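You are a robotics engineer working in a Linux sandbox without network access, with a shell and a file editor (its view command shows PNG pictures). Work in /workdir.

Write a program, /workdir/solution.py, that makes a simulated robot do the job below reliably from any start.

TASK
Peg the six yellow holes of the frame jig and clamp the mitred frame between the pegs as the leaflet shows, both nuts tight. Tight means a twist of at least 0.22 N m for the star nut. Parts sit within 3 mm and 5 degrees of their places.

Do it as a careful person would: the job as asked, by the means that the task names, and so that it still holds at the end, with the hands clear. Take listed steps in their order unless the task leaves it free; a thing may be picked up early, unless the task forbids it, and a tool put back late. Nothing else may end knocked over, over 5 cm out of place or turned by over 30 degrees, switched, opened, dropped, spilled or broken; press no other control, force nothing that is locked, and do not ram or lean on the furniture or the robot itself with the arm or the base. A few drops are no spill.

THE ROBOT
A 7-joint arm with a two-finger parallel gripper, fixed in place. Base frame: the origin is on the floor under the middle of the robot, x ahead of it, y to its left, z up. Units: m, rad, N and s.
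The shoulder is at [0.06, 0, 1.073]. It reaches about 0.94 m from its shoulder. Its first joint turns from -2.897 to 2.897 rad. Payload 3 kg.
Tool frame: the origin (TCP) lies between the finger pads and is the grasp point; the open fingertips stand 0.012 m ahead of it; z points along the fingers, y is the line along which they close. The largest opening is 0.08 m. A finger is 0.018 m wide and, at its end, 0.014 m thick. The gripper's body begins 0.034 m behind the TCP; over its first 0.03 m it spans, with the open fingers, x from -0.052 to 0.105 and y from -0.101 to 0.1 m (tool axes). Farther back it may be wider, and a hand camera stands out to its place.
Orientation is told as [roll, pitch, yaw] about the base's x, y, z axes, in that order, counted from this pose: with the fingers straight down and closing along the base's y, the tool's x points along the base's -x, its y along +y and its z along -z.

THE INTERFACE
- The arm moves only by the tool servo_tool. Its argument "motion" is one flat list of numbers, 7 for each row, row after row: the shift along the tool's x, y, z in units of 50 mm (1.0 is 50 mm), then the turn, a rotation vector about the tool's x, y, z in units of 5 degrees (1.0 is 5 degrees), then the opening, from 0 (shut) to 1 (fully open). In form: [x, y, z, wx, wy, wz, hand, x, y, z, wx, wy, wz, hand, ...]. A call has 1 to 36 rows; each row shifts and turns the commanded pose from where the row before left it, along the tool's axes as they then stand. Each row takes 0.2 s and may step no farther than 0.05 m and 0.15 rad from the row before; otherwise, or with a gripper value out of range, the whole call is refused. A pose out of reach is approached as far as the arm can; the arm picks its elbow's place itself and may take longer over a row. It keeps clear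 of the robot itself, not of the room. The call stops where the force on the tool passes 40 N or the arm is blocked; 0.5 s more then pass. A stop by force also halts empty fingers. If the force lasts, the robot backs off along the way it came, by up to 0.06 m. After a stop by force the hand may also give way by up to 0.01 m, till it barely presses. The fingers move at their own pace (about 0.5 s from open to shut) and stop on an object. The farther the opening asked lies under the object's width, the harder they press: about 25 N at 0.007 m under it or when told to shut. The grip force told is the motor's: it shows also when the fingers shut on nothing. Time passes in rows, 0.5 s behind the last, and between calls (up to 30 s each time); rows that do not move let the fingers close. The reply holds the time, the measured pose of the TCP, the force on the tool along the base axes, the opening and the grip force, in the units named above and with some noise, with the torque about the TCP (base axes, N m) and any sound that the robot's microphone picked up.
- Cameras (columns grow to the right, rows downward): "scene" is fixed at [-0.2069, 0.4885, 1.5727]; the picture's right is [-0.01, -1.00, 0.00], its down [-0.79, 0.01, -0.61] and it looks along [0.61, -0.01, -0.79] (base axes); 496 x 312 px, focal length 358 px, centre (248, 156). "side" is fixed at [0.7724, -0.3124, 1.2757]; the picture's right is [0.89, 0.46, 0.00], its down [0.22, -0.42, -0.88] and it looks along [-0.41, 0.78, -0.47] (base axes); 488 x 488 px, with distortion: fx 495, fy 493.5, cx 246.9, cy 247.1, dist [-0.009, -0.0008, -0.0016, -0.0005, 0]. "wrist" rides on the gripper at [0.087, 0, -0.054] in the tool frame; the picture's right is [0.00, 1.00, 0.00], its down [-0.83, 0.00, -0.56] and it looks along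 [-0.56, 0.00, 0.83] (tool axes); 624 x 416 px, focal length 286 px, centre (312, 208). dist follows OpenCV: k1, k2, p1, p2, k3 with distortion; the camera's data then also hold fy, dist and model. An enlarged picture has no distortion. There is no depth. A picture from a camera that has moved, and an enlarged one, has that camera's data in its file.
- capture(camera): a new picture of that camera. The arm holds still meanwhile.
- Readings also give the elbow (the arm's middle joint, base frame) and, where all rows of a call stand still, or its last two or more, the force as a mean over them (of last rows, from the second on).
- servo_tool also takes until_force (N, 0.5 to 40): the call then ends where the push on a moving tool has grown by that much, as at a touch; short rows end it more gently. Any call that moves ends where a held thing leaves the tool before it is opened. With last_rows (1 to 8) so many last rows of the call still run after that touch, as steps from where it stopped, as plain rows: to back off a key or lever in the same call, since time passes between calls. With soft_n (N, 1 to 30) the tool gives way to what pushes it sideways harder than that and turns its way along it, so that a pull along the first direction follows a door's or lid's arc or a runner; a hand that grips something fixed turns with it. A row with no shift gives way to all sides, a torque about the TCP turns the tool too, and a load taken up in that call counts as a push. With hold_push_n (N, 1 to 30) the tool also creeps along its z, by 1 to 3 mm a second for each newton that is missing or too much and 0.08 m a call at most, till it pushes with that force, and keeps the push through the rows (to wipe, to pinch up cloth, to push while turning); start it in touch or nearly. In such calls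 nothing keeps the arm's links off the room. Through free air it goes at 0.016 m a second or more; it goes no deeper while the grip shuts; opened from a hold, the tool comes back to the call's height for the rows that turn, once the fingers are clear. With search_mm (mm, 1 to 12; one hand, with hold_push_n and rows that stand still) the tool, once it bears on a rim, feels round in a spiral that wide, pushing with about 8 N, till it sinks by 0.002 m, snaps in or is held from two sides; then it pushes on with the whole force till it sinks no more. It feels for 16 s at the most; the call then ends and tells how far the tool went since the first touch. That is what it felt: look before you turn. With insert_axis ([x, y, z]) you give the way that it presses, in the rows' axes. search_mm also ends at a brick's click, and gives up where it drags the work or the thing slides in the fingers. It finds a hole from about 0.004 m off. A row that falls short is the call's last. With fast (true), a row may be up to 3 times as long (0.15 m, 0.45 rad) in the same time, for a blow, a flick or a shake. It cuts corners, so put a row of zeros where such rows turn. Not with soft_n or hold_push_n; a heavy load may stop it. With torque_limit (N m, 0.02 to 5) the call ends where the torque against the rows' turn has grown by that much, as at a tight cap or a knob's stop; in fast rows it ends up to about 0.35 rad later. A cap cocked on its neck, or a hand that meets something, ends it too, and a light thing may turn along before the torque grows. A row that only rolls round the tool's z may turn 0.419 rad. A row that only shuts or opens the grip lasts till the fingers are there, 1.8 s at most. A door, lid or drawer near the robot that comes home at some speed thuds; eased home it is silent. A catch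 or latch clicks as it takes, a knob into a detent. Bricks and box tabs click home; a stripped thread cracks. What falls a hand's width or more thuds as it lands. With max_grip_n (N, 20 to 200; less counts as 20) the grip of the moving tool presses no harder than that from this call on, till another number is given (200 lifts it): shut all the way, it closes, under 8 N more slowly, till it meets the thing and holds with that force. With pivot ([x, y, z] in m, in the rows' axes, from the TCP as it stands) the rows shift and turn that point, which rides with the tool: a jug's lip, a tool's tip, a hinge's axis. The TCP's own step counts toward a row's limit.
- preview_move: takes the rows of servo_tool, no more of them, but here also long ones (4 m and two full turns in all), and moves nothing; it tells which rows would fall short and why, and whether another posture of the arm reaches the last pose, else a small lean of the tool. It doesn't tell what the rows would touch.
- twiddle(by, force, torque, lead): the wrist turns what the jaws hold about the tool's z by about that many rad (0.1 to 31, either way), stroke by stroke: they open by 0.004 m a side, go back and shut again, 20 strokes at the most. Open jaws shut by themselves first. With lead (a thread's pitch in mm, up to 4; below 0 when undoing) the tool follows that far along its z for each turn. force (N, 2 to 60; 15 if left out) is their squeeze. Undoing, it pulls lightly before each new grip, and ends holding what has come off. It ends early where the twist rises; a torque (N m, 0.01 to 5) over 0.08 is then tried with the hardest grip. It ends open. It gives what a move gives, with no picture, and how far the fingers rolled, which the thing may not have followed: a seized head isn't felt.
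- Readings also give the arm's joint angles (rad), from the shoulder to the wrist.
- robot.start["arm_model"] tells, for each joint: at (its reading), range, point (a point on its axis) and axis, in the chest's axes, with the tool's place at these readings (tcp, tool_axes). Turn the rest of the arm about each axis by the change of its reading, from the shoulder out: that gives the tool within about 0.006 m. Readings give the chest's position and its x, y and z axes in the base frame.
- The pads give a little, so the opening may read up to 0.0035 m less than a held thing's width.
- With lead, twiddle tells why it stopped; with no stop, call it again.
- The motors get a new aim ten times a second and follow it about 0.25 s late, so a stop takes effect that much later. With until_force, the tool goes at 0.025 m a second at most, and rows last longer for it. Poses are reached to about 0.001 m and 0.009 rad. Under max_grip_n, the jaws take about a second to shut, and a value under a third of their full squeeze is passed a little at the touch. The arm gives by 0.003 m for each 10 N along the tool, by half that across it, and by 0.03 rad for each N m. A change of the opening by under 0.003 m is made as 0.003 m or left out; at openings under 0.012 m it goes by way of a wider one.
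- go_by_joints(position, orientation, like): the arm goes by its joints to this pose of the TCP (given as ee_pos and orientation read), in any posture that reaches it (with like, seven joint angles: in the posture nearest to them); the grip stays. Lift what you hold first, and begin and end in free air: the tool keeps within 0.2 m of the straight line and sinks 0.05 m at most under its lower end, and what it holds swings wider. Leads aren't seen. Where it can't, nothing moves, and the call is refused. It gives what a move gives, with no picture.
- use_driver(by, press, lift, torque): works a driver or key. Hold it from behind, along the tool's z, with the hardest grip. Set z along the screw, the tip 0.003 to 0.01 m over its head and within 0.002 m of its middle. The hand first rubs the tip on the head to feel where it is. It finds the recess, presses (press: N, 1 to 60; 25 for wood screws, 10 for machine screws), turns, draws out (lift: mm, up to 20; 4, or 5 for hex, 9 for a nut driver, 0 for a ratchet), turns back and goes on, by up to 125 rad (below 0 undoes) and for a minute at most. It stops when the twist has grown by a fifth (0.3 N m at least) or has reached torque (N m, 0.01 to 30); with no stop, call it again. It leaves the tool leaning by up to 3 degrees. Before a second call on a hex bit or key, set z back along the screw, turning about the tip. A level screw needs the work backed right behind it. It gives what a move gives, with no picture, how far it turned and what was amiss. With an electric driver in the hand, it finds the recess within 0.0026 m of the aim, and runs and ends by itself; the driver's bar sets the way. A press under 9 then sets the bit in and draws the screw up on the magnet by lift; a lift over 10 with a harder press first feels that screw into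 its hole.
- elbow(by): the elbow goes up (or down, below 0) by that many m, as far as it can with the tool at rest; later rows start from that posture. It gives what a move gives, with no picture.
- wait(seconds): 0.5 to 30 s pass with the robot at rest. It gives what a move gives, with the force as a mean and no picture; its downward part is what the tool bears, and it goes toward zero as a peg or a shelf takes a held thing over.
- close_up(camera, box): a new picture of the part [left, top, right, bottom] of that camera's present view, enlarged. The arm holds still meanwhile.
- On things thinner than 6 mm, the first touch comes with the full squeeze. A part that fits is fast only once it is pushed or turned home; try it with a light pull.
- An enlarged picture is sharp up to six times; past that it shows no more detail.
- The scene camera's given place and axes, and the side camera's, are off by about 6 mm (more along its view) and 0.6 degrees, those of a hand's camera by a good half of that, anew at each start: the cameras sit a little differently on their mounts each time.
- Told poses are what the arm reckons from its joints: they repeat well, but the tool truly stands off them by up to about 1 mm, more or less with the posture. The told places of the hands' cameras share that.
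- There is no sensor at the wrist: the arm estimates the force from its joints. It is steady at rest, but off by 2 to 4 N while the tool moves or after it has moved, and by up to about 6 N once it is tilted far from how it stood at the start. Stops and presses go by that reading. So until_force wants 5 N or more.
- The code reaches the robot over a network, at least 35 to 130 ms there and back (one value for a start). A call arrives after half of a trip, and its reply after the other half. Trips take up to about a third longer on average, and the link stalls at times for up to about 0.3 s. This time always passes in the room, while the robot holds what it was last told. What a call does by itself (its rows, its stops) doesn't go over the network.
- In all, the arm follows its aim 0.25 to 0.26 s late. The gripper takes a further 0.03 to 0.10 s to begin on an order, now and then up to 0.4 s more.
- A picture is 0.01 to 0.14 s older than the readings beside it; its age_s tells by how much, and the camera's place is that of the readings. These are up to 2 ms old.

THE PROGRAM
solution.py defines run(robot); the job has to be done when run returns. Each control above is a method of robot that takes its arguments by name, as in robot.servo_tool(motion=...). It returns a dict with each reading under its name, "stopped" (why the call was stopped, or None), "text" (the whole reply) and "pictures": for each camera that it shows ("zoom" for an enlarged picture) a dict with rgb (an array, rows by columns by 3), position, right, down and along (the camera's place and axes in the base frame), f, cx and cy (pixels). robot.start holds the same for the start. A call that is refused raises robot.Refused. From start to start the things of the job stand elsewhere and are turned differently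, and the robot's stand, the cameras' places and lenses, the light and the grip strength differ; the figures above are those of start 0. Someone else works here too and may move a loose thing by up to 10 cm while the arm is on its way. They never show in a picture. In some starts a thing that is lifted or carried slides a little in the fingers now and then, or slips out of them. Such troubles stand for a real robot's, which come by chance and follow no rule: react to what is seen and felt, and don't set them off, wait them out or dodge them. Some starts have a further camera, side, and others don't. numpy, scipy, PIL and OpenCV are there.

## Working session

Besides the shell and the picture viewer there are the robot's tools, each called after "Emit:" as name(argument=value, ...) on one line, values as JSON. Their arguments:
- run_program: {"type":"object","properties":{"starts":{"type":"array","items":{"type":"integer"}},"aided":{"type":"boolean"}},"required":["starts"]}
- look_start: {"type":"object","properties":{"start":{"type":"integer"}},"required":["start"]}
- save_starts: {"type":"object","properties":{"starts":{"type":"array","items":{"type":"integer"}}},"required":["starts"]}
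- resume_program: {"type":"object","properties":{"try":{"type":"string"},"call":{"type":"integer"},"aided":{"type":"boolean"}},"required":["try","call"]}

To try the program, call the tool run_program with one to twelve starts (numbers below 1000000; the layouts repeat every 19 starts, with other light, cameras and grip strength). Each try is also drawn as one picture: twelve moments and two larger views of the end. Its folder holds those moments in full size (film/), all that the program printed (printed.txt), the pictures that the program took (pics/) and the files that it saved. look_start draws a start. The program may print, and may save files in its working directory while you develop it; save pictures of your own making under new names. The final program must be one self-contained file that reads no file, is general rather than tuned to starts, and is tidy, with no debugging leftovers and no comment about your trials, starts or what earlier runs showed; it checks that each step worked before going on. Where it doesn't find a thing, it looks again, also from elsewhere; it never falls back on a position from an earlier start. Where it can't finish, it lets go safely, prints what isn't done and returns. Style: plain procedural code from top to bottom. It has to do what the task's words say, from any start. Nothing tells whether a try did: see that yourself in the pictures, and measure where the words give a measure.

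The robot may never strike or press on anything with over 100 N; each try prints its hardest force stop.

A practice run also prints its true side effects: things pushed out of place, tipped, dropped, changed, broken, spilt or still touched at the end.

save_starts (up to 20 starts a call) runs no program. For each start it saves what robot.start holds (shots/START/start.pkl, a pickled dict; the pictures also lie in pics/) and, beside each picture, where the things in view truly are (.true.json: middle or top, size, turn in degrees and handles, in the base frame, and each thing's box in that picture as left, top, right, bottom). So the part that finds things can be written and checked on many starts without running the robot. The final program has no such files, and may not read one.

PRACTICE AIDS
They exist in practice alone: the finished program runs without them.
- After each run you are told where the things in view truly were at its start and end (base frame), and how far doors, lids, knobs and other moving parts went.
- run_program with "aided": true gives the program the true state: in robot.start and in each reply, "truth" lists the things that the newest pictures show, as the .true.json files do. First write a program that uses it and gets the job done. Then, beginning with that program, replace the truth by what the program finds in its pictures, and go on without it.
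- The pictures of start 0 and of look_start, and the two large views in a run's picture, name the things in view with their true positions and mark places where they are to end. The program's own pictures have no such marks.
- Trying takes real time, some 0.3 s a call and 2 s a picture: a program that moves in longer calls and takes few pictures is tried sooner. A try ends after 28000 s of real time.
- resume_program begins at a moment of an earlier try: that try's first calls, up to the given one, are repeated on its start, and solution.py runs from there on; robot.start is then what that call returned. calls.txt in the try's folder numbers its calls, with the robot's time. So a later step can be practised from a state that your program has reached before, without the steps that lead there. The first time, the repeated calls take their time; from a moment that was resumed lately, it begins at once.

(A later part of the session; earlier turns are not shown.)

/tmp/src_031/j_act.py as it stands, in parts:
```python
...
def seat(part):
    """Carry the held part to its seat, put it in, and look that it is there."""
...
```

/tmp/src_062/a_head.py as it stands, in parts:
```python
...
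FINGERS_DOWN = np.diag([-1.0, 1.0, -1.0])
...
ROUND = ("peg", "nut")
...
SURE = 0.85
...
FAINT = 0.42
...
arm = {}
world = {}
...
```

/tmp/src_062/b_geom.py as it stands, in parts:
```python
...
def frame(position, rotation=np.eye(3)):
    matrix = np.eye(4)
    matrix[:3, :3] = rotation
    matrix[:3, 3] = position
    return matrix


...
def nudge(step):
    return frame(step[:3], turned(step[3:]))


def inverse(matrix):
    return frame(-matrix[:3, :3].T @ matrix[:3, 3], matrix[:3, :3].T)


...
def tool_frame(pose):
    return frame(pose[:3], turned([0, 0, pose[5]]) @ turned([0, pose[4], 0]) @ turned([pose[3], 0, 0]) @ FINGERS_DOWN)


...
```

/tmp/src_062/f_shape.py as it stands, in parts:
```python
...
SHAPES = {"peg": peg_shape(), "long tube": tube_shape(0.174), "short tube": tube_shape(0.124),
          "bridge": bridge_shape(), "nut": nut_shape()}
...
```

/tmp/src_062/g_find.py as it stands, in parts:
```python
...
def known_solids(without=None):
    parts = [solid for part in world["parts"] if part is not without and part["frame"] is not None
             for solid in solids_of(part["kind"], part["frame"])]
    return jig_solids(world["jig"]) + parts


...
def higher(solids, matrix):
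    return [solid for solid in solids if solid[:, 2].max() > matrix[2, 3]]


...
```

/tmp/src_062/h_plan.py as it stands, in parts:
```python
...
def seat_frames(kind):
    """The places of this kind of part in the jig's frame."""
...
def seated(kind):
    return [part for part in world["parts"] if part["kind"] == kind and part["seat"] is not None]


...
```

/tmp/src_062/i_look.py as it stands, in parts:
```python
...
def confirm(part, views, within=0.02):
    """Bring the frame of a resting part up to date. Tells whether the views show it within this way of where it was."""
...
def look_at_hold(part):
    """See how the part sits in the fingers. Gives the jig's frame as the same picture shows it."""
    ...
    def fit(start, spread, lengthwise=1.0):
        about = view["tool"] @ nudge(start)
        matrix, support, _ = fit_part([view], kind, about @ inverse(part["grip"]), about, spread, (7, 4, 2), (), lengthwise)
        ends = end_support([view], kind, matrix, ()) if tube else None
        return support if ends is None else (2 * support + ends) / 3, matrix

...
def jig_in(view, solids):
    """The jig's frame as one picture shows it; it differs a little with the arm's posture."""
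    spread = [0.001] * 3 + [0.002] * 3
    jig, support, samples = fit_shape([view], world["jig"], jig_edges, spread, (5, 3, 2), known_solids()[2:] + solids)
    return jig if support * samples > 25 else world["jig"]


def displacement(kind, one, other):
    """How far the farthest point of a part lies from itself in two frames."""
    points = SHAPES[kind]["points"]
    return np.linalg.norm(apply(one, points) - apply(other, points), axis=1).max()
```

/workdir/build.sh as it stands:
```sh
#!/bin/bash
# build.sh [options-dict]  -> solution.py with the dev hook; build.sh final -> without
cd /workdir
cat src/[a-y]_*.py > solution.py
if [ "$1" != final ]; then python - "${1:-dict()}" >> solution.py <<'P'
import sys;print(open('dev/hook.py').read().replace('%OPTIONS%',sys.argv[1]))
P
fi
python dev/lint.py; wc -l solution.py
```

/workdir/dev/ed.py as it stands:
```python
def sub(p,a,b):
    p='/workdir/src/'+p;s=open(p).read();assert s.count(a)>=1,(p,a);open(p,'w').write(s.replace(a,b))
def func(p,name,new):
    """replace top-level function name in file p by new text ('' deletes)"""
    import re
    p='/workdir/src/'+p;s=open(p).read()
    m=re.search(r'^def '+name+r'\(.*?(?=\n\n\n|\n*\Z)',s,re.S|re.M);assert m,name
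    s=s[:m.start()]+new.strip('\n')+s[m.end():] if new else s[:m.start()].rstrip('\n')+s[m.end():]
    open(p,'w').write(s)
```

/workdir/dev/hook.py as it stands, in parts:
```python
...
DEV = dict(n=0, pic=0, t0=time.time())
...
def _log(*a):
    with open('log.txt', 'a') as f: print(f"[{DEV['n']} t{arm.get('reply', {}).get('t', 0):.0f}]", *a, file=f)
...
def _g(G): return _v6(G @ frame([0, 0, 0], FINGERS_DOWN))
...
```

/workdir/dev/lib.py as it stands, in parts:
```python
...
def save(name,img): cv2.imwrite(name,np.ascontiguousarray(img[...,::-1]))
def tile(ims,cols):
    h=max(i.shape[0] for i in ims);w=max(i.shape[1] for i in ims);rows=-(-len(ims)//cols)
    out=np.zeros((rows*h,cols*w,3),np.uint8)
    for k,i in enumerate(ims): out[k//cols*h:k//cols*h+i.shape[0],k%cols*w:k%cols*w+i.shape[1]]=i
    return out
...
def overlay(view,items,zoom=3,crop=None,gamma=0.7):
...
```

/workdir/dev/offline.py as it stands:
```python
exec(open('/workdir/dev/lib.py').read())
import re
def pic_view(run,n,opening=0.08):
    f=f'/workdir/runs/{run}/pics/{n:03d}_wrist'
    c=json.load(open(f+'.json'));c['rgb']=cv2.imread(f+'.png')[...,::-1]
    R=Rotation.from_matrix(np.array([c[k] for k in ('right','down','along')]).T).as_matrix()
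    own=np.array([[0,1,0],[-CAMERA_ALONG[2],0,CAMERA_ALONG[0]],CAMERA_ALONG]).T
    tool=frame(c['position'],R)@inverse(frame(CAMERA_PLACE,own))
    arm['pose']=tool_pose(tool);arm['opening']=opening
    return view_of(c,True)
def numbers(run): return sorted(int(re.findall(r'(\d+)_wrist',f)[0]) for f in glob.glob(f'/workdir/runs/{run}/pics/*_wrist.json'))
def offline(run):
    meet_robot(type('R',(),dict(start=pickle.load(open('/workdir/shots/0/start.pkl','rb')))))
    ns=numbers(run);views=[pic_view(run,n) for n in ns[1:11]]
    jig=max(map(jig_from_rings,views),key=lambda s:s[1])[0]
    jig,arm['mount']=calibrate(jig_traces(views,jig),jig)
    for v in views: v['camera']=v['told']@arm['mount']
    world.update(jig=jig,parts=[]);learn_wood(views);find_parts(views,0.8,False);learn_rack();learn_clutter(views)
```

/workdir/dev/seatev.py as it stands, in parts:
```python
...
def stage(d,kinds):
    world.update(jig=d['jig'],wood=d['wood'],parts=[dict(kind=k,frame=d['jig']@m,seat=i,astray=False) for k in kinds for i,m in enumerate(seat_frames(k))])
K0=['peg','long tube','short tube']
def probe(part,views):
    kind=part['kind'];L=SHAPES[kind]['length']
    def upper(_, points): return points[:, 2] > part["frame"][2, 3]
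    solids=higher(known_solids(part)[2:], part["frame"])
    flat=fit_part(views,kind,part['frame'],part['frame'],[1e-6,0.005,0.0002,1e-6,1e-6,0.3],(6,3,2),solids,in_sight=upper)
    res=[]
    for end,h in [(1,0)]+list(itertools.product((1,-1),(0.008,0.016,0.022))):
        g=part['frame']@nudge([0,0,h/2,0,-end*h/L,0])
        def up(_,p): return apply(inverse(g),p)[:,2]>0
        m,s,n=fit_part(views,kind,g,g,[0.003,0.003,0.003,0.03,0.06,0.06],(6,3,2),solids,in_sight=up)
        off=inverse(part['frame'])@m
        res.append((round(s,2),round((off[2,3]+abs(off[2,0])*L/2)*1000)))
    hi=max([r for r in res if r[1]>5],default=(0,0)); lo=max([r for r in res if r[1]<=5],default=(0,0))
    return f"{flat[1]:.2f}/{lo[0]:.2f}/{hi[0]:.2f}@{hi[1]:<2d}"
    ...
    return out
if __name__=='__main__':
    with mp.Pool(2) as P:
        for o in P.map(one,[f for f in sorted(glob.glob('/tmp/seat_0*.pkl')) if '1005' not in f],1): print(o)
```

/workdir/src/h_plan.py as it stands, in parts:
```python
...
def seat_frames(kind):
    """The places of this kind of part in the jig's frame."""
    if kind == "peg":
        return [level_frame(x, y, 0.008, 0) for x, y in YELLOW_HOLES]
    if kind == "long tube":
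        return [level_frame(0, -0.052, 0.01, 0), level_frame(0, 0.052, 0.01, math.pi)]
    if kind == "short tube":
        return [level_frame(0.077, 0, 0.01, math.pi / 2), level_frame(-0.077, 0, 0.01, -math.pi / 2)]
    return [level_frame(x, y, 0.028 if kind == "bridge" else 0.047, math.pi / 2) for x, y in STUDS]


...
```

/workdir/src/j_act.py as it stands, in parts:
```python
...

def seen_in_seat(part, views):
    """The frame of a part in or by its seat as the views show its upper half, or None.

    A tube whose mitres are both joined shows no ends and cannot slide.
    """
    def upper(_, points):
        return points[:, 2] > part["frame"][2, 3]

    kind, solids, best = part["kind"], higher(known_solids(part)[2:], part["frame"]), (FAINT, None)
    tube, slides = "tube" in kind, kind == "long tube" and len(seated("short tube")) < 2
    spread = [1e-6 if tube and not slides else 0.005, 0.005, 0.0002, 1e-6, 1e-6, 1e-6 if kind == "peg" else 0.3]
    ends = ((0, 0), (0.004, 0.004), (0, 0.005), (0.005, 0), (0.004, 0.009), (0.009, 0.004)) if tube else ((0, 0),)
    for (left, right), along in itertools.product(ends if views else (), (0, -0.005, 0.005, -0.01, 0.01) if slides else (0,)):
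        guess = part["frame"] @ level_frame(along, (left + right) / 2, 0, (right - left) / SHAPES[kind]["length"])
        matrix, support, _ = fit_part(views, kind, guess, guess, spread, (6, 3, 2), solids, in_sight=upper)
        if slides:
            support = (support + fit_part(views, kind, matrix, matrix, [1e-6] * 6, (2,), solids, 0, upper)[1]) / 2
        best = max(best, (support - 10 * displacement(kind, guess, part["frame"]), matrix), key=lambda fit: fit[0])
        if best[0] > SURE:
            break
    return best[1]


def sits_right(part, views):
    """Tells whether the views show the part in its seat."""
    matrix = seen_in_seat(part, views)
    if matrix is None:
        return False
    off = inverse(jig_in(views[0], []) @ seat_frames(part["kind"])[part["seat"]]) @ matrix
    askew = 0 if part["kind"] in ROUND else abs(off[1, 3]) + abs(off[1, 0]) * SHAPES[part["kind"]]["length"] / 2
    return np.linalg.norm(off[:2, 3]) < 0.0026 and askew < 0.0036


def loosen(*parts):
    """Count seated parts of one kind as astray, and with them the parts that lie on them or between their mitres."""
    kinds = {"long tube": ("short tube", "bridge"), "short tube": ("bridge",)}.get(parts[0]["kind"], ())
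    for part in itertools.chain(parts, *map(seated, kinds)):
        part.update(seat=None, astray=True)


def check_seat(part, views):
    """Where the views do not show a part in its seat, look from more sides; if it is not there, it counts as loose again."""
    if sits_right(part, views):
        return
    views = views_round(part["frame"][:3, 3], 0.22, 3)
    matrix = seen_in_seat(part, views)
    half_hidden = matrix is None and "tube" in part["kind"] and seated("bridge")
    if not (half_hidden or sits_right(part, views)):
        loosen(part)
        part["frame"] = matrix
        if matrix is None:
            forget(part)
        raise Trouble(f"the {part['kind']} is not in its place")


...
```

```bash
cd /workdir; cat > /tmp/e3.py <<'EOF'
exec(open('dev/ed.py').read())
func('j_act.py','seen_in_seat','''def seen_in_seat(part, views):
    """The frame of a part in or by its seat as the views show its upper half, or None.

    A tube may lie askew or ride up at one end. One whose mitres are both joined shows no ends and cannot slide.
    """
    def upper(_, points):
        return points[:, 2] > part["frame"][2, 3]

    kind, solids, best = part["kind"], higher(known_solids(part)[2:], part["frame"]), (FAINT, None)
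    slides, length = kind == "long tube" and len(seated("short tube")) < 2, SHAPES[kind]["length"]
    spread, steps = [0.005, 0.005, 0.0002, 1e-6, 1e-6, 1e-6 if kind == "peg" else 0.3], [np.zeros(6)]
    if "tube" in kind:
        spread = [0.005 if slides else 0.001, 0.005, 0.002, 1e-6, 0.05, 0.3]
        steps += [[0, (left + right) / 2, 0, 0, 0, (right - left) / length]
                  for left, right in ((0.004, 0.004), (0, 0.005), (0.005, 0), (0.004, 0.009), (0.009, 0.004))]
        steps += [[0, 0, 0.009, 0, end * 0.018 / length, 0] for end in (-1, 1)]
    for step, along in itertools.product(steps if views else (), (0, -0.005, 0.005, -0.01, 0.01) if slides else (0,)):
        guess = part["frame"] @ frame([along, 0, 0]) @ nudge(step)
        matrix, support, _ = fit_part(views, kind, guess, guess, spread, (6, 3, 2), solids, in_sight=upper)
        if slides:
            support = (support + fit_part(views, kind, matrix, matrix, [1e-6] * 6, (2,), solids, 0, upper)[1]) / 2
        best = max(best, (support - 10 * displacement(kind, guess, part["frame"]), matrix), key=lambda fit: fit[0])
        if best[0] > SURE:
            break
    return best[1]
''')
func('j_act.py','sits_right','''def sits_right(part, views):
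    """Tells whether the views show the part in its seat."""
    matrix = seen_in_seat(part, views)
    if matrix is None:
        return False
    off = inverse(jig_in(views[0], []) @ seat_frames(part["kind"])[part["seat"]]) @ matrix
    half = 0 if part["kind"] in ROUND else SHAPES[part["kind"]]["length"] / 2
    _, askew, lifted = np.abs(off[:3, 3]) + np.abs(off[:3, 0]) * half
    return np.linalg.norm(off[:2, 3]) < 0.0026 and askew < 0.0036 and lifted < 0.005
''')
EOF
python /tmp/e3.py; cat > dev/seatev2.py <<'EOF'
exec(open('/workdir/dev/seatev.py').read().split('def probe')[0])
import re
OLD={}; src=open('/tmp/src_062/j_act.py').read()
old=dict(globals()); exec(src[src.index('def seen_in_seat'):src.index('def loosen')],old)
_fp=fit_part; S=[]
def fit_part(*a,**k):
    r=_fp(*a,**k); S.append(r[1]); return r
def probe(p,views):
    S.clear(); m=seen_in_seat(p,views); s=max(S); ok=sits_right(p,views); ok0=old['sits_right'](p,views)
    if m is None: return (p['kind'],len(views),ok0,ok,s,0,0,0)
    off=inverse(jig_in(views[0], []) @ seat_frames(p["kind"])[p["seat"]]) @ m
    _,a,l=np.abs(off[:3,3])+np.abs(off[:3,0])*SHAPES[p['kind']]['length']/2
    return (p['kind'],len(views),ok0,ok,s,np.linalg.norm(off[:2,3])*1000,a*1000,l*1000)
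def one(f):
    d=pickle.load(open(f,'rb')); out=[]; run=d['run'][-4:]
    sts=(K0[:2],K0,K0+['bridge'],K0+['bridge','nut'])
    if run in('1001','1012','1019','1020','1022','1025','1027','1032'): sts=(None,None,None,sts[3])
    for k,((i,views),(j,v),kinds) in enumerate(zip(d['triples'],d['single'],sts)):
        if kinds is None: continue
        stage(d,kinds); out+=[(run,i,k,*probe(p,views)) for p in world['parts'] if 'tube' in p['kind']]
        if k<2:
            L=seated(kinds[-1])
            if k==0: p=min(L,key=lambda p:np.linalg.norm(p['frame'][:3,3]-v['camera'][:3,3]-0.2*v['camera'][:3,2])); v=dict(v,opening=0.08)
            else: p=min(L,key=lambda p:np.linalg.norm((p['frame']-v['tool'])[:2,3]))
            if k==0 or np.linalg.norm((p['frame']-v['tool'])[:3,3])<0.08: out.append((run,j,k,*probe(p,[v])))
    if 'all' in d:
        A=d['all']
        for ids,kinds in(([57],K0),([61,62,63],K0),([64,65,66],K0),([73,74,75],K0+['bridge']),([76,77,78],K0+['bridge'])):
            stage(d,kinds); out.append(('BAD',ids[0],9,*probe(seated('short tube')[0],[A[k] for k in ids])))
    return out
if __name__=='__main__':
    with mp.Pool(2) as P: R=sum(P.map(one,[f for f in sorted(glob.glob('/tmp/seat_0*.pkl')) if '1005' not in f],1),[])
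    for key in sorted({r[2:5] for r in R if r[0]!='BAD'}):
        G=[r for r in R if r[2:5]==key and not (r[0]=='1020' and not r[5])]; A=np.array([r[5:] for r in G],float)
        print(key,len(G),'old ok',A[:,0].sum(),'new ok',A[:,1].sum(),'min support',A[:,2].min().round(2),'max xy/askew/lift',A[:,3:].max(0).round(1))
    for r in R:
        if not(r[5] and r[6]) or r[0]=='BAD': print(*[round(x,2) if isinstance(x,float) else x for x in r])
EOF
OMP_NUM_THREADS=1 python dev/seatev2.py
```

```text
(0, 'long tube', 1) 21 old ok 21.0 new ok 13.0 min support 0.9 max xy/askew/lift [ 6.8  2.6 11.4]
(0, 'long tube', 3) 42 old ok 42.0 new ok 31.0 min support 0.84 max xy/askew/lift [ 2.3  2.7 17.4]
(1, 'long tube', 3) 42 old ok 42.0 new ok 11.0 min support 0.56 max xy/askew/lift [ 3.2  4.  11.8]
(1, 'short tube', 1) 20 old ok 20.0 new ok 19.0 min support 0.84 max xy/askew/lift [1.5 2.7 5.2]
(1, 'short tube', 3) 42 old ok 42.0 new ok 42.0 min support 0.75 max xy/askew/lift [1.5 2.2 3.2]
(2, 'long tube', 3) 42 old ok 42.0 new ok 29.0 min support 0.63 max xy/askew/lift [3.1 4.3 8. ]
(2, 'short tube', 3) 42 old ok 42.0 new ok 42.0 min support 0.75 max xy/askew/lift [1.9 2.7 4.4]
(3, 'long tube', 3) 58 old ok 58.0 new ok 40.0 min support 0.61 max xy/askew/lift [ 3.6  4.2 12.5]
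(3, 'short tube', 3) 57 old ok 57.0 new ok 57.0 min support 0.66 max xy/askew/lift [1.7 3.2 4.8]
1000 44 1 long tube 3 True False 0.82 0.73 1.49 10.8
1000 44 1 long tube 3 True False 0.97 2.77 3.49 6.08
1000 53 2 long tube 3 True False 0.85 0.14 0.19 5.59
1000 53 2 long tube 3 True False 0.95 2.9 3.52 6.4
1000 60 3 long tube 3 True False 0.84 0.17 0.07 6.09
1000 60 3 long tube 3 True False 0.97 3.15 3.34 6.26
1002 54 0 long tube 3 True False 0.84 0.73 0.88 9.97
1002 54 0 long tube 3 True False 0.93 2.31 2.45 8.08
1002 61 1 long tube 3 True False 0.73 0.81 1.1 11.83
1002 61 1 long tube 3 True False 0.99 2.63 3.53 6.29
1002 74 2 long tube 3 True False 0.68 0.5 0.68 6.26
1002 74 2 long tube 3 True False 1.0 1.77 2.56 5.2
1002 81 3 long tube 3 True False 1.0 2.0 2.88 5.33
1003 50 0 long tube 1 True False 1.0 6.78 1.42 6.7
1003 57 1 long tube 3 True False 0.6 0.09 0.7 9.55
1003 73 3 long tube 3 True False 1.0 2.13 3.24 5.36
1004 45 0 long tube 3 True False 0.92 1.26 2.61 7.18
1004 44 0 long tube 1 True False 0.97 1.54 1.29 6.13
1004 54 1 long tube 3 True False 0.56 1.37 1.72 9.43
1004 53 1 short tube 1 True False 1.0 1.48 2.69 5.21
1006 46 0 long tube 3 True False 0.92 1.99 2.65 5.53
1006 55 1 long tube 3 True False 0.74 0.91 1.3 10.42
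1006 55 1 long tube 3 True False 0.99 2.92 3.97 7.57
1006 68 2 long tube 3 True False 0.99 3.09 3.83 8.01
1006 75 3 long tube 3 True False 0.95 2.29 3.55 7.72
1007 35 0 long tube 3 True False 1.0 0.98 1.2 13.75
1007 34 0 long tube 1 True False 1.0 3.79 2.63 11.36
1007 44 1 long tube 3 True False 0.63 0.83 1.47 10.45
1008 41 0 long tube 1 True False 0.96 2.61 1.6 9.26
1008 51 1 long tube 3 True False 0.79 0.73 0.96 11.29
1008 51 1 long tube 3 True False 0.94 2.74 3.3 5.62
1008 60 2 long tube 3 True False 0.76 0.37 0.95 6.7
1008 60 2 long tube 3 True False 0.97 2.22 2.2 5.56
1009 96 0 long tube 3 True False 1.0 0.37 0.93 12.16
1009 105 1 long tube 3 True False 0.72 0.53 1.2 10.63
1009 105 1 long tube 3 True False 0.99 2.14 3.41 5.82
1009 118 2 long tube 3 True False 0.96 1.33 3.38 5.9
1010 34 0 long tube 1 True False 0.96 2.41 1.31 5.85
1010 46 1 long tube 3 True False 0.65 0.48 0.71 11.63
1011 48 1 long tube 3 True False 0.69 0.71 0.91 9.65
1011 64 3 long tube 3 True False 1.0 2.36 3.32 5.55
1013 50 1 long tube 3 True False 0.76 0.88 1.48 8.5
1013 50 1 long tube 3 True False 0.95 2.42 2.96 5.86
1014 35 0 long tube 3 True False 0.97 0.35 1.73 15.66
1014 46 1 long tube 3 True False 0.69 0.88 1.46 11.71
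1015 34 0 long tube 1 True False 0.96 2.31 0.83 5.29
1015 44 1 long tube 3 True False 0.75 0.74 0.79 11.18
1015 44 1 long tube 3 True False 0.97 2.59 2.62 6.13
1015 53 2 long tube 3 True False 0.75 0.12 0.77 6.42
1015 53 2 long tube 3 True False 0.99 2.48 3.12 5.25
1015 60 3 long tube 3 True False 0.99 2.61 2.8 5.82
1016 36 0 long tube 3 True False 1.0 0.36 1.27 14.47
1016 49 1 long tube 3 True False 0.72 1.04 2.0 10.03
1016 49 1 long tube 3 True False 0.97 2.37 2.67 5.83
1016 65 3 long tube 3 True False 0.84 0.12 0.53 5.36
1016 65 3 long tube 3 True False 0.95 2.82 4.23 7.54
1017 47 1 long tube 3 True False 0.73 0.44 0.4 5.36
1017 67 3 long tube 3 True False 0.98 1.88 1.96 5.17
1018 40 0 long tube 3 True False 0.97 1.43 1.34 17.41
1018 39 0 long tube 1 True False 1.0 3.96 2.36 9.71
1018 49 1 long tube 3 True False 0.6 0.71 1.28 9.76
1020 96 3 long tube 3 True False 0.61 0.41 0.79 12.48
1020 96 3 long tube 3 True False 0.94 2.49 3.34 5.73
1020 96 3 short tube 3 False False 0.23 0 0 0
BAD 57 9 short tube 1 True False 0.79 0.83 1.15 20.76
BAD 61 9 short tube 3 False False 0.87 4.31 1.42 22.73
BAD 64 9 short tube 3 True False 0.86 0.33 0.97 20.96
BAD 73 9 short tube 3 False False 0.22 0 0 0
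BAD 76 9 short tube 3 False False 0.19 0 0 0
1021 52 1 long tube 3 True False 0.68 0.84 1.82 11.26
1021 52 1 long tube 3 True False 0.99 3.13 3.49 5.23
1021 68 3 long tube 3 True False 1.0 2.68 3.27 5.46
1023 48 1 long tube 3 True False 0.77 0.88 1.6 9.48
1023 48 1 long tube 3 True False 0.98 3.17 3.55 7.55
1023 61 2 long tube 3 True False 0.98 2.57 2.98 7.3
1023 68 3 long tube 3 True False 0.96 2.62 2.93 7.09
1024 35 0 long tube 3 True False 1.0 1.31 1.18 17.14
1024 48 1 long tube 3 True False 0.69 0.91 1.56 8.45
1024 57 2 long tube 3 True False 0.99 1.91 3.27 5.95
1024 64 3 long tube 3 True False 1.0 2.61 2.92 5.27
1025 79 3 long tube 3 True False 0.97 3.56 4.13 6.94
1026 35 0 long tube 3 True False 1.0 1.3 1.92 15.13
1026 34 0 long tube 1 True False 0.96 1.29 1.08 6.1
1026 44 1 long tube 3 True False 0.65 0.8 1.06 11.49
1026 60 3 long tube 3 True False 0.96 2.41 2.67 5.27
1027 71 3 long tube 3 True False 0.98 2.11 2.25 5.31
1028 51 1 long tube 3 True False 0.63 0.76 0.77 11.33
1028 64 2 long tube 3 True False 0.97 3.05 4.34 7.31
```

```bash
cd /workdir; cat > /tmp/e4.py <<'EOF'
exec(open('dev/ed.py').read())
sub('j_act.py','''    A tube may lie askew or ride up at one end. One whose mitres are both joined shows no ends and cannot slide.
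''','''    A tube may lie askew. A long one can slide till both its mitres are joined; a short one can ride up on a long one.
''')
sub('j_act.py','''        spread = [0.005 if slides else 0.001, 0.005, 0.002, 1e-6, 0.05, 0.3]
''','''        spread[0] = 0.005 if slides else 1e-6
''')
sub('j_act.py','''        steps += [[0, 0, 0.009, 0, end * 0.018 / length, 0] for end in (-1, 1)]
''','''    if kind == "short tube":
        spread = [0.001, 0.005, 0.002, 1e-6, 0.05, 0.3]
        steps += [[0, 0, 0.009, 0, end * 0.018 / length, 0] for end in (-1, 1)]
''')
sub('j_act.py','lifted < 0.005','lifted < 0.008')
sub('j_act.py','''half_hidden = matrix is None and "tube" in part["kind"] and seated("bridge")''','''half_hidden = matrix is None and part["kind"] == "long tube" and seated("bridge")''')
EOF
python /tmp/e4.py; OMP_NUM_THREADS=1 python dev/seatev2.py; sed -n 1,137p src/h_stray.py
```

```text
(0, 'long tube', 1) 21 old ok 21.0 new ok 21.0 min support 0.83 max xy/askew/lift [2.3 1.7 0.8]
(0, 'long tube', 3) 42 old ok 42.0 new ok 42.0 min support 0.8 max xy/askew/lift [1.2 2.6 1.1]
(1, 'long tube', 3) 42 old ok 42.0 new ok 42.0 min support 0.49 max xy/askew/lift [1.1 1.5 0.8]
(1, 'short tube', 1) 20 old ok 20.0 new ok 20.0 min support 0.84 max xy/askew/lift [1.5 2.7 5.2]
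(1, 'short tube', 3) 42 old ok 42.0 new ok 42.0 min support 0.75 max xy/askew/lift [1.5 2.2 3.2]
(2, 'long tube', 3) 42 old ok 42.0 new ok 42.0 min support 0.62 max xy/askew/lift [0.8 1.2 1.1]
(2, 'short tube', 3) 42 old ok 42.0 new ok 42.0 min support 0.75 max xy/askew/lift [1.9 2.7 4.4]
(3, 'long tube', 3) 58 old ok 58.0 new ok 58.0 min support 0.63 max xy/askew/lift [1.7 3.2 1.3]
(3, 'short tube', 3) 57 old ok 57.0 new ok 57.0 min support 0.66 max xy/askew/lift [1.7 3.2 4.8]
1020 96 3 short tube 3 False False 0.23 0 0 0
BAD 57 9 short tube 1 True False 0.79 0.83 1.15 20.76
BAD 61 9 short tube 3 False False 0.87 4.31 1.42 22.73
BAD 64 9 short tube 3 True False 0.86 0.33 0.97 20.96
BAD 73 9 short tube 3 False False 0.22 0 0 0
BAD 76 9 short tube 3 False False 0.19 0 0 0


# ---------------------------------------------------------------- finding a part that has fallen on other things

def edge_nearness(view):
    """For each of twelve directions, how near each pixel is to an edge that runs that way."""
    if "nearness" not in view:
        image = cv2.GaussianBlur(edge_image(view), (0, 0), 0.9)
        light = image[..., :1] + 0.02
        across, down = [np.int16(cv2.Sobel(image, -1, *order) / light * 500) for order in ((1, 0), (0, 1))]
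        edges = cv2.Canny(across, down, 160, 320, L2gradient=True) > 0
        angle = np.angle(((down - 1j * across) ** 2).sum(2)) / 2
        hidden, maps = covered(view, []) > 0, []
        for direction in np.arange(12) * math.pi / 12:
            distance = cv2.distanceTransform(np.uint8(~edges | (np.abs(wrap(angle - direction, math.pi)) > 0.3)), cv2.DIST_L2, 3)
            maps.append(np.where(hidden, 0.4, np.exp(-(distance / 3) ** 2)))
        view["nearness"] = np.array(maps, np.float16)
    return view["nearness"]


def edge_match(view, kind, rotation, places):
    """How well the edges of a part so turned would lie on those in the view, at each of these places."""
    matrix = frame(places.mean(0), rotation)
    edges = edges_of(kind)(view, matrix)
    edges = edges[np.linspace(0, len(edges) - 1, 30).astype(int)]
    ways = project(view, apply(matrix, edges[:, :3] + 1e-4 * edges[:, 3:6])) - project(view, apply(matrix, edges[:, :3]))
    directions = np.round(np.angle(ways @ [1, 1j]) * 12 / math.pi).astype(int) % 12
    offsets = np.float32(edges[:, :3] @ rotation.T @ view["camera"][:3, :3])
    local = np.float32(apply(inverse(view["camera"]), places))[:, None] + offsets
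    nearness = edge_nearness(view)
    columns, rows = [np.clip(local[..., k] / local[..., 2] * view["f"] + view["centre"][k] + 0.5, 0, size - 1).astype(int)
                     for k, size in enumerate(nearness.shape[:0:-1])]
    return nearness[directions, rows, columns].mean(1, np.float32)


def ground_map(without=None):
    """The heights of the known things on which a part can come to rest, with the plate's holes."""
    heights = np.full(np.round((MAP_HIGH - MAP_LOW) / FINE_CELL).astype(int)[::-1], -PLATE_HEIGHT, np.float32)
    plate, feet, *solids = *known_solids(without), *rack_solids()
    holes = [apply(world["jig"], circle(HOLE_RADIUS, -0.02, 16, hole)) for hole in np.r_[PLAIN_HOLES, YELLOW_HOLES]]
    for solid in [feet, plate, *holes, *sorted(solids, key=lambda solid: solid[:, 2].max())]:
        fill(heights, to_map(solid) * CELL / FINE_CELL, solid[:, 2].max() - world["jig"][2, 3])
    return cv2.erode(heights, cv2.getStructuringElement(cv2.MORPH_ELLIPSE, (5, 5)))


def novelty_map():
    """For each cell of the map, how surely something new rests there."""
    grid = cells()
    ground = ground_map()[map_cells(apply(world["jig"], grid).reshape(-1, 3))].reshape(grid.shape[:2])
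    layers = [cv2.blur(novelty(apply(world["jig"], grid + [0, 0, z])), (6, 6)) * (np.abs(z - ground - 0.02) < 0.016)
              for z in np.arange(0.01, 0.1, 0.008) - PLATE_HEIGHT]
    open_bench = (grown(1 - world["bench"], 5) == 0) & (world["leaflets"] < 0.03) & (np.abs(grid[..., 0]) < PART_RANGE)
    return np.max(layers, 0) * open_bench


def fallen_poses(kind, point):
    """The ways in which a part can rest round a point: rotations, each with the places where it can be turned so."""
    steps = np.arange(-120, 121, 3)
    row, column = [int(index[0]) + 220 for index in map_cells(point[None])]
    ground = np.pad(ground_map(), 220, "edge")
    level = np.dstack(np.meshgrid(column + steps - 220, row + steps - 220)) * FINE_CELL + MAP_LOW
    points = SHAPES[kind]["points"]
    points = points[np.unique(np.round(points / [0.007 if kind in ROUND else 0.01, 0.008, 0.008]), axis=0, return_index=True)[1]]

    def resting(rotation):
        return np.max([ground[row + round(y / FINE_CELL) - 120:, column + round(x / FINE_CELL) - 120:][:241:3, :241:3] - z
                       for x, y, z in points @ rotation.T], 0)

    def places(heights, where):
        return apply(world["jig"], np.dstack([level, heights])[where])

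    if kind in ROUND:
        for tilt in np.radians(np.arange(0, 181, 15)):
            for yaw in np.linspace(0, 2 * math.pi, max(1, round(20 * math.sin(tilt))), endpoint=False):
                rotation = turned([0, 0, yaw]) @ turned([0, tilt, 0])
                heights = resting(rotation)
                yield world["jig"][:3, :3] @ rotation, places(heights, heights < 0.07)
        return
    for yaw in np.radians(np.arange(0, 180, 4)):
        rotations = [turned([0, 0, yaw]) @ turned([0, tilt, 0]) for tilt in np.radians(np.arange(-55, 56, 5))]
        heights = np.array([resting(rotation) for rotation in rotations])
        for rotation, height, lowest in zip(rotations, heights, heights < heights.min(0) + 0.001):
            for quarters in range(2 if kind == "bridge" else 4) if lowest.any() else ():
                yield world["jig"][:3, :3] @ rotation @ turned([quarters * math.pi / 2, 0, 0]), places(height, lowest)


def squared(kind, matrix):
    """The frame of a long part without its roll, which the pictures tell badly and the closing fingers take out."""
    face = matrix @ footing(dict(kind=kind, frame=matrix)) @ frame([0, 0, SHAPES[kind]["height"] / 2])
    return right_way_up(face @ nudge([0, 0, 0, -math.atan2(face[2, 1], face[2, 2]), 0, 0]) @ inverse(face) @ matrix)


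def judge_fallen(views, kind, guess, ground):
    """Fit a part that may lie any way. Gives how well the views and its resting bear it out, from 0 to 1, and its frame."""
    def over_ground(points):
        return points[:, 2] - world["jig"][2, 3] - ground[map_cells(points)]

    def in_sight(view, points):
        way = view["camera"][:3, 3] - points
        steps = points + way / way[:, 2:] * np.arange(0.004, 0.09, 0.004)[:, None, None]
        return (over_ground(steps.reshape(-1, 3)) > 0).reshape(-1, len(points)).all(0)

    about, spread = guess, [0.005] * 3 + [0.2, 0.2, 1e-6 if kind == "peg" else 0.2]
    if len(views) == 1:
        about, spread = frame(guess[:3, 3]), [0.002, 0.002, 0.0001, 1e-6, 1e-6, 1e-6]
    matrix, support, samples = fit_part(views, kind, guess, about, spread, (6, 3, 2), in_sight=in_sight)
    if kind not in ROUND:
        support = (2 * support + fit_part(views, kind, matrix, matrix, [1e-6] * 6, (2,), lengthwise=0, in_sight=in_sight)[1]) / 3
    heights, core = [over_ground(apply(matrix, SHAPES[kind]["points"] * scale)) for scale in (1, 0.55)]
    afloat, buried = np.clip(40 * (heights.min() - 0.002), 0, 0.15), ((heights < -0.004) | (core < -0.004)).mean() > 0.5
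    merit = support * min(1, samples / 50) - afloat - buried - wrong_way_round(views, kind, matrix)
    return merit, matrix if kind in ROUND else squared(kind, matrix)


def fallen_sighting(views, kind, point, novel):
    """The merit and the frame of the likeliest way in which a missing part of this kind rests near a point.

    Places that the map novel marks are preferred.
    """
    guesses, tried, ground, found = [], [], ground_map(), []
    for rotation, places in fallen_poses(kind, point):
        scores = sample(novel, to_map(places))
        for view, keep in zip(views, (1500, 300, 60, 20, 8)):
            scores = scores + edge_match(view, kind, rotation, places)
            best = np.argsort(-scores)[:keep]
            scores, places = scores[best], places[best]
        guesses += [(score, frame(place, rotation)) for score, place in zip(scores[:8], places)]
    for _, guess in sorted(guesses, key=lambda entry: -entry[0]):
        if len(tried) < 25 and all(displacement(kind, guess, other) > 0.008 for other in tried):
            tried.append(guess)
    seats = [world["jig"] @ seat_frames(kind)[seat] for seat in free_seats(kind)]
    if kind == "bridge":
        seats = [seat @ level_frame(0, 0, 0, turn) for seat in seats for turn in np.arange(-0.6, 0.61, 0.1)]
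    for guess in tried + [frame([0, 0, THREAD_RUN * (kind == "nut")]) @ seat for seat in seats]:
        merit, matrix = judge_fallen(views, kind, guess, ground)
        found.append((tempered(merit, kind, matrix), matrix))
    return max(found, key=lambda entry: entry[0])
```

```bash
cd /workdir; sed -n 80,140p dev/hook.py | cut -c1-260; cat > /tmp/v2.py <<'EOF'
exec(open('/workdir/dev/offline.py').read())
run='062_start1020'; offline(run); ns=numbers(run); jig=world['jig']
def v6(m): return np.r_[m[:3,3]*1000,np.degrees(Rotation.from_matrix(m[:3,:3]).as_rotvec())].round(1)
V={}
for c,o in ((54,0.036),(55,0.02),(56,0.02),(57,0.026)):
    v=pic_view(run,ns[c],o); v['camera']=v['told']@arm['mount']; V[c]=v
    print(c,'tool in jig',v6(inverse(jig)@v['tool']@frame([0,0,0],FINGERS_DOWN)))
p=min([q for q in world['parts'] if q['kind']=='short tube'],key=lambda q:np.linalg.norm((q['frame']-V[54]['tool'])[:2,3]))
p['astray']=False; print(confirm(p,[V[54]],0.004))
g=inverse(p['frame'])@frame([0,0,-0.05])@V[54]['tool']; print('grip',v6(g@frame([0,0,0],FINGERS_DOWN)))
p['grip']=g; p['frame']=None; ims=[overlay(V[54],[],1)]
for c in (55,56):
    capture=lambda: V[c]
    before=p['grip']; look_at_hold(p); print(c,'grip',v6(p['grip']@frame([0,0,0],FINGERS_DOWN)))
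    ims.append(overlay(V[c],[('short tube',V[c]['tool']@inverse(p['grip']))],1))
ims.append(overlay(V[57],[],1))
save('/workdir/v.png',tile(ims,2))
EOF
OMP_NUM_THREADS=1 python /tmp/v2.py
```

```text
_run = run
_meet = lambda r, f=meet_robot: (f(type('R', (), dict(start=pickle.load(open('/workdir/shots/0/start.pkl', 'rb')))), ))
def run(robot):
    robot = _Robot(robot)
    if DEV.get('resume'):
        folder, n = DEV['resume']
        with open(f'/workdir/runs/{folder}/states.pkl', 'rb') as f:
            while (s := pickle.load(f))['n'] != n: pass
        def resumed(robot):
            _meet(robot); arm.update(s['arm'], robot=robot); world.update(s['world']); world['first_survey'] = pickle.load(open(f'/workdir/runs/{folder}/first.pkl', 'rb')); [p.setdefault('astray', False) for p in world['parts']]; note(robot.start); DEV['n'] = 
        globals().update(meet_robot=resumed, survey=lambda: None)
    try: _run(robot)
    except SystemExit: pass
    except Exception: _log(traceback.format_exc()); print(traceback.format_exc()[-600:])
    _dump('states.pkl', dict(n=DEV['n'], **_state())); _log('END', f"real {time.time() - DEV['t0']:.0f}", 'MB', __import__('resource').getrusage(0).ru_maxrss // 1024)
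_wrap('rolling_frames', None, lambda r, c, t, *a: _log('ROLL', r and (_rel(r[0]), _rel(r[-2])), f'{t:.1f}s'))
_wrap('views_round', lambda p, d, n: n == 5 and _log('PLACE', (apply(inverse(world['jig']), p) * 1000).round()))
_wrap('spot_for', None, lambda r, c, t, *a: _log('SPOT', r is not None and _rel(r), f'{t:.1f}s'))
54 tool in jig [-294.6  -32.2   28.2    0.1    0.4  107.8]
55 tool in jig [76.5 24.4 68.9  0.2 -0.  89.9]
56 tool in jig [77.8 17.9 69.7  1.1 -0.9 90.3]
57 tool in jig [77.  17.3 73.5  1.3 -0.7 90.3]
True
grip [24.8 -1.4  9.9  0.3  0.1 -1.2]
55 grip [24.2 -1.5  9.   0.3  0.1 -1.2]
56 grip [29.6 -1.4  6.9  0.3  1.  -0.7]
```

View /workdir/v.png

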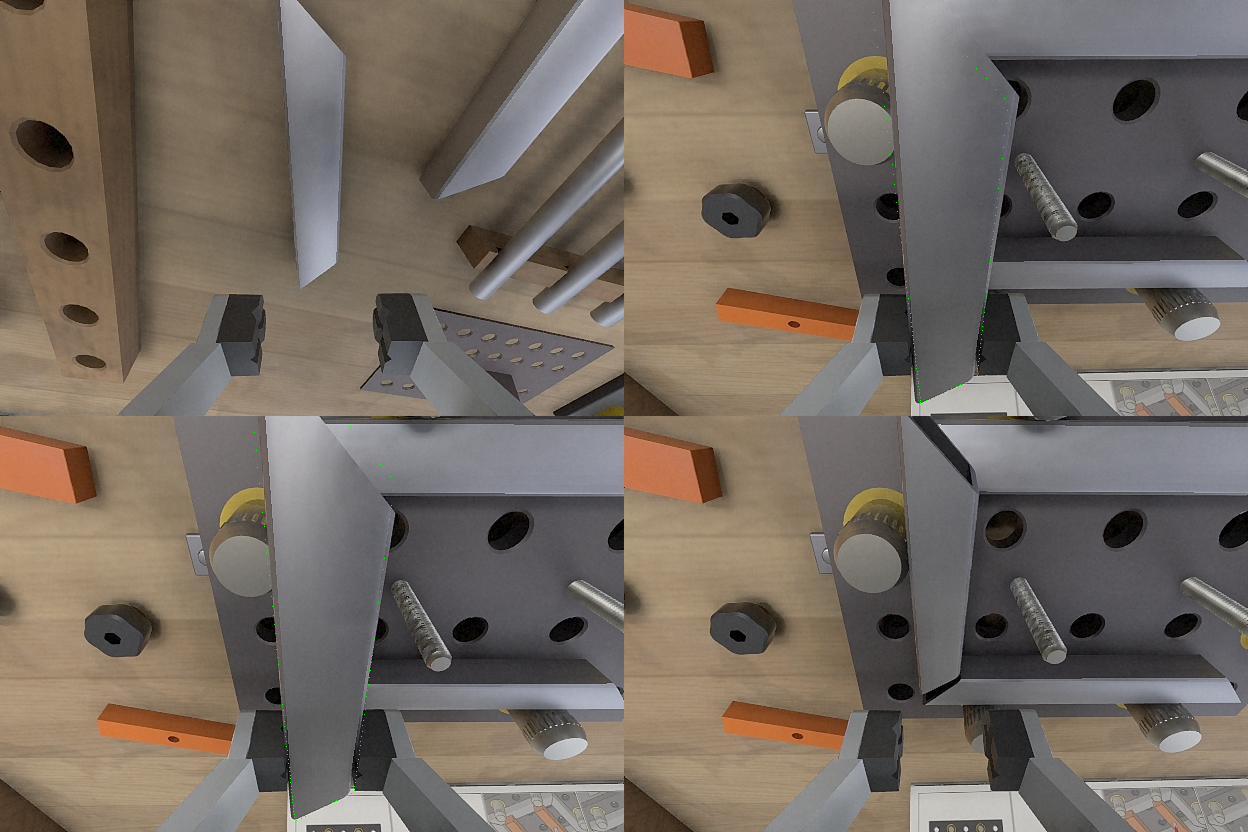

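```bash
cd /workdir; grep -n "def end_support" -A12 src/*.py | cut -d- -f3-; cat > /tmp/v3.py <<'EOF'
exec(open('/workdir/dev/offline.py').read())
run='062_start1020'; offline(run); ns=numbers(run); jig=world['jig']
def v6(m): return np.r_[m[:3,3]*1000,np.degrees(Rotation.from_matrix(m[:3,:3]).as_rotvec())].round(1)
_es=end_support;_fp=fit_part;L=[]
def fit_part(*a,**k):
    r=_fp(*a,**k);L.append([r[0],r[1]]);return r
def end_support(*a):
    n=len(L);r=_es(*a);del L[n:];L[-1].append(r);return r
for c in (55,56):
  for x0 in (0.024,):
    v=pic_view(run,ns[c],0.0185); v['camera']=v['told']@arm['mount']; capture=lambda: v
    p=dict(kind='short tube',grip=tool_frame([x0,0,0.009,0,0,0]),frame=None);L.clear()
    look_at_hold(p); print(c,'grip',v6(p['grip']@frame([0,0,0],FINGERS_DOWN)),len(L))
    for m,s,e in L[:2]+sorted(L[2:],key=lambda r:-2*r[1]-(r[2] or 0))[:6]: print('   ',v6(inverse(m)@v['tool']@frame([0,0,0],FINGERS_DOWN)),round(s,2),e and round(e,2))
EOF
OMP_NUM_THREADS=1 python /tmp/v3.py
```

```text
src/g_find.py:198:def end_support(views, kind, matrix, solids):
    """How well the views bear out the ends of a long part, or None if they do not show them."""
    _, support, samples = fit_part(views, kind, matrix, matrix, [1e-6] * 6, (2,), solids, 0)
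    return support if samples > 8 else None


def silhouettes(view):
    """The view with only the edges of grey things against the wood, without the highlights on a lying peg."""
    grey = np.clip(world["wood"][0] - tints(view)[..., 0], 0, 0.45)
    return dict(view, edges=np.dstack([0.5 + grey, 0 * grey, 0 * grey]))


def judge(views, kind, guess, solids, reaches=(6, 3, 2)):
55 grip [23.9 -0.1  8.3 -0.  -0.   0. ] 2
    [23.9 -0.1  8.3 -0.  -0.   0. ] 0.54 0.55
    [23.7 -0.5  8.6 -0.   0.5  0.4] 0.86 0.58
56 grip [23.6 -0.1  8.3 -0.  -0.   0. ] 52
    [23.6 -0.1  8.3 -0.  -0.   0. ] 0.53 0.53
    [23.2 -0.4  8.8 -0.   0.4  0.4] 0.85 0.55
    [23.2 -0.4  8.8 -0.   0.4  0.4] 0.85 0.55
    [17.5 -0.5 10.2  0.  -1.2  0.3] 0.79 0.49
    [12.4  0.2 13.5 -0.   1.   0.2] 0.58 0.52
    [29.5 -0.5  8.8 -0.   0.5  0.3] 0.75 0.16
    [33.4 -0.6  6.2 -0.   4.7 -0.1] 0.63 0.31
    [36.8 -0.5  8.6 -0.   0.6  0.3] 0.73 0.04
```

```bash
cd /workdir; cat > /tmp/v4.py <<'EOF'
exec(open('/tmp/v3.py').read().split('for c in')[0])
def merit(r): return r[1] if r[2] is None else (2*r[1]+r[2])/3
for o,x0,z0,pi in itertools.product((0.018,0.02),(0.0235,0.0245),(0.008,0.009,0.010),(-0.006,0.006)):
    v=pic_view(run,ns[55],o); v['camera']=v['told']@arm['mount']; capture=lambda: v
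    p=dict(kind='short tube',grip=tool_frame([x0,0,z0,0,pi,0]),frame=None);L.clear()
    look_at_hold(p); b=max(L[1:],key=merit)
    print(o,x0,z0,pi,'->',v6(p['grip']@frame([0,0,0],FINGERS_DOWN))[[0,2,4]],'still',np.round(L[1][1:],2),'best',v6(inverse(b[0])@v['tool']@frame([0,0,0],FINGERS_DOWN))[[0,2,4]],np.round(b[1:],2))
EOF
OMP_NUM_THREADS=1 python /tmp/v4.py; grep -h "HOLD short\|HOLD long" runs/0[3-5]*/log.txt | awk '{gsub(/[()]/,""); d=sqrt($6*$6+$8*$8); if(d>3||$10>3||$10<-3) print}' | cut -c1-200 | tail -40
```

```text
0.018 0.0235 0.008 -0.006 -> [23.7  8.1 -0.4] still [0.82 0.55] best [27.5  7.1  0.4] [0.87 0.6 ]
0.018 0.0235 0.008 0.006 -> [23.7  8.3  0.1] still [0.78 0.57] best [22.6  8.9  0.1] [0.78 0.57]
0.018 0.0235 0.009 -0.006 -> [23.4  8.3 -0.3] still [0.79 0.56] best [22.5  8.9  0.1] [0.79 0.56]
0.018 0.0235 0.009 0.006 -> [23.5  8.5  0.2] still [0.82 0.56] best [22.5  8.9  0.1] [0.82 0.56]
0.018 0.0235 0.01 -0.006 -> [23.2  8.5 -0.1] still [0.8  0.56] best [22.5  8.9  0.1] [0.8  0.56]
0.018 0.0235 0.01 0.006 -> [22.9  8.9  0.4] still [0.87 0.59] best [23.6  8.7  0.4] [0.87 0.59]
0.018 0.0245 0.008 -0.006 -> [24.5  7.8 -0.4] still [0.86 0.56] best [23.6  8.2 -0.7] [0.86 0.56]
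0.018 0.0245 0.008 0.006 -> [24.7  7.9  0.1] still [0.86 0.58] best [23.7  8.6  0.5] [0.86 0.58]
0.018 0.0245 0.009 -0.006 -> [24.4  8.  -0.2] still [0.86 0.58] best [23.7  8.6  0.5] [0.86 0.58]
0.018 0.0245 0.009 0.006 -> [24.3  8.2  0.3] still [0.86 0.58] best [23.7  8.6  0.5] [0.86 0.58]
0.018 0.0245 0.01 -0.006 -> [23.7  8.3 -0.1] still [0.87 0.59] best [23.7  8.6  0.5] [0.87 0.59]
0.018 0.0245 0.01 0.006 -> [23.8  8.6  0.4] still [0.87 0.59] best [23.7  8.6  0.5] [0.87 0.59]
0.02 0.0235 0.008 -0.006 -> [23.7  8.1 -0.4] still [0.84 0.54] best [27.4  7.2  0.3] [0.89 0.59]
0.02 0.0235 0.008 0.006 -> [23.7  8.3  0.1] still [0.79 0.52] best [28.5  7.1  1.5] [0.73 0.67]
0.02 0.0235 0.009 -0.006 -> [23.4  8.4 -0.2] still [0.79 0.51] best [22.5  8.9  0.1] [0.79 0.51]
0.02 0.0235 0.009 0.006 -> [23.5  8.5  0.3] still [0.82 0.51] best [22.5  9.   0.1] [0.82 0.51]
0.02 0.0235 0.01 -0.006 -> [23.2  8.5 -0.1] still [0.8  0.51] best [22.5  9.   0.1] [0.8  0.51]
0.02 0.0235 0.01 0.006 -> [23.2  8.8  0.4] still [0.85 0.59] best [23.6  8.7  0.4] [0.85 0.59]
0.02 0.0245 0.008 -0.006 -> [24.5  7.8 -0.4] still [0.86 0.56] best [23.6  8.1 -0.7] [0.86 0.56]
0.02 0.0245 0.008 0.006 -> [24.7  7.9  0.1] still [0.85 0.58] best [23.7  8.7  0.5] [0.85 0.58]
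0.02 0.0245 0.009 -0.006 -> [24.4  8.  -0.2] still [0.85 0.58] best [23.7  8.7  0.5] [0.85 0.58]
0.02 0.0245 0.009 0.006 -> [24.3  8.2  0.3] still [0.86 0.58] best [23.7  8.7  0.5] [0.86 0.58]
0.02 0.0245 0.01 -0.006 -> [23.7  8.3 -0.1] still [0.86 0.58] best [23.7  8.7  0.5] [0.86 0.58]
0.02 0.0245 0.01 0.006 -> [23.7  8.6  0.4] still [0.86 0.58] best [23.7  8.7  0.5] [0.86 0.58]
[210 t338] HOLD short tube -0.6 0.2 3.3 0.1 9.5 0.1 fits 104 0.35 0.91 jig 0.3 -0.7 0.3 0 -0.1 0 part -99.7 150.6 23.2 14.8 0.2 -178.9 true [-1.8 -0.1  0.6] tilt 11
[249 t403] HOLD short tube -0.7 0.1 2.8 0 12.7 0 fits 104 0.68 1.0 jig 0 0 0 0 0 0 part -74.8 -175.1 23.7 19.3 -0.2 -178.8 true [0.3 0.2 1.4] tilt 11
[285 t465] HOLD short tube -0.8 -0.4 4 0 13 0 fits 104 0.65 0.96 jig 0 0 0 0 0 0 part 251.2 124.3 24.4 -15.2 6.1 134.2 true [-0.6  0.8  1.6] tilt 12
[321 t524] HOLD short tube -0.9 -0.7 4.9 0 11.2 0.1 fits 104 0.59 0.94 jig 0 0 0 0 0 0 part 251.1 125 25.4 -13.2 5.3 134.3 true [-0.   0.3  0.6] tilt 11
[357 t583] HOLD short tube -0.9 -0.2 3.7 0 12.8 0 fits 104 0.65 0.87 jig 0 0 0 0 0 0 part 251.4 123.9 24.5 -14.7 6 134.1 true [-0.3  0.7  1.6] tilt 11
[193 t327] HOLD long tube -0.3 0.2 -6.5 0 0.9 0 fits 104 0.03 1.0 jig -0.5 0.3 -0.6 0 0.1 -0.1 part 0.1 -52.3 54.5 0.2 0.7 0.3 true [-0.7 -0.4  6. ] tilt 1
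[108 t155] HOLD long tube -1.1 -0.5 -5.2 0 0.6 -0.1 fits 104 0.91 0.92 jig 0.5 -0.1 0.3 0 0 -0.1 part -1.5 -52 54.7 0.2 0.5 0.1 true [ 2.2 -0.1  5.4] tilt 0
[106 t151] HOLD long tube 4.5 0.8 -4.7 0 3.7 -0.7 fits 104 0.49 0.95 jig -0.8 0.2 -0.6 0 0 -0.1 part 5.3 -50.4 56.1 0 3.5 -0.8 
[127 t183] HOLD long tube -2.2 -0.1 -7.3 0 0.8 -0.2 fits 104 0.78 1.0 jig 0.2 0.4 -0.3 -0.1 0.1 -0.1 part -2.2 -52.8 53.1 0.2 0.6 -0.1 
[116 t175] HOLD long tube -2 0.2 -5 0 1.6 0.1 fits 104 0.91 1.0 jig -0.3 -0.1 0.6 0.1 0 0.3 part -2 -51.8 53 0.1 1.5 -0.4 
[134 t201] HOLD long tube -2.1 -0.1 -2 0 4.3 0 fits 104 0.39 0.93 jig 0.7 0.3 0.2 -0.1 0.2 0 part 1.5 51.7 57.9 7.2 0.2 -179.7 
[152 t221] HOLD long tube 1.3 0.1 -5.3 0 -1.2 0 fits 104 0.34 1.0 jig 0.1 0.2 -0.3 0 0 0 part 1.1 -51.3 55.4 -0.1 -1.2 -0.4 
[129 t190] HOLD long tube 0 0.4 -3.5 0 0.4 -0.1 fits 104 0.98 1.0 jig -0.2 -0.2 -0.1 0 0 0 part 0.5 -51.4 56.7 -0.1 0.2 0 
[532 t962] HOLD short tube 0.4 0.6 -1.8 0 -3.4 0.1 fits 104 0.53 0.98 jig -0.3 -0.2 -0.3 0 0 0 part -75.8 -0.6 58.2 -2.3 -2.8 -90.2 
```

```bash
cd /workdir; cat > dev/do_shift.py <<'EOF'
_lst=lower_short_tube
DEV['mode']=int(abs(world['jig'][0,3]*1e5))%4
def lower_short_tube(part,target):
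    if len(seated('short tube'))==DEV['mode']//2 and not DEV.get('shifted'):
        DEV['shifted']=True; s=0.0065*(1 if DEV['mode']%2 else -1)
        _log('SHIFT',DEV['mode'],_g(part['grip'])); part['grip']=frame([s,0,0])@part['grip']
    return _lst(part,target)
EOF
./build.sh "dict(do=open('/workdir/dev/do_shift.py').read().replace('','') if False else $(python -c "print(repr(open('dev/do_shift.py').read()))"),stop='nut')"
```

```text
2269 solution.py
```

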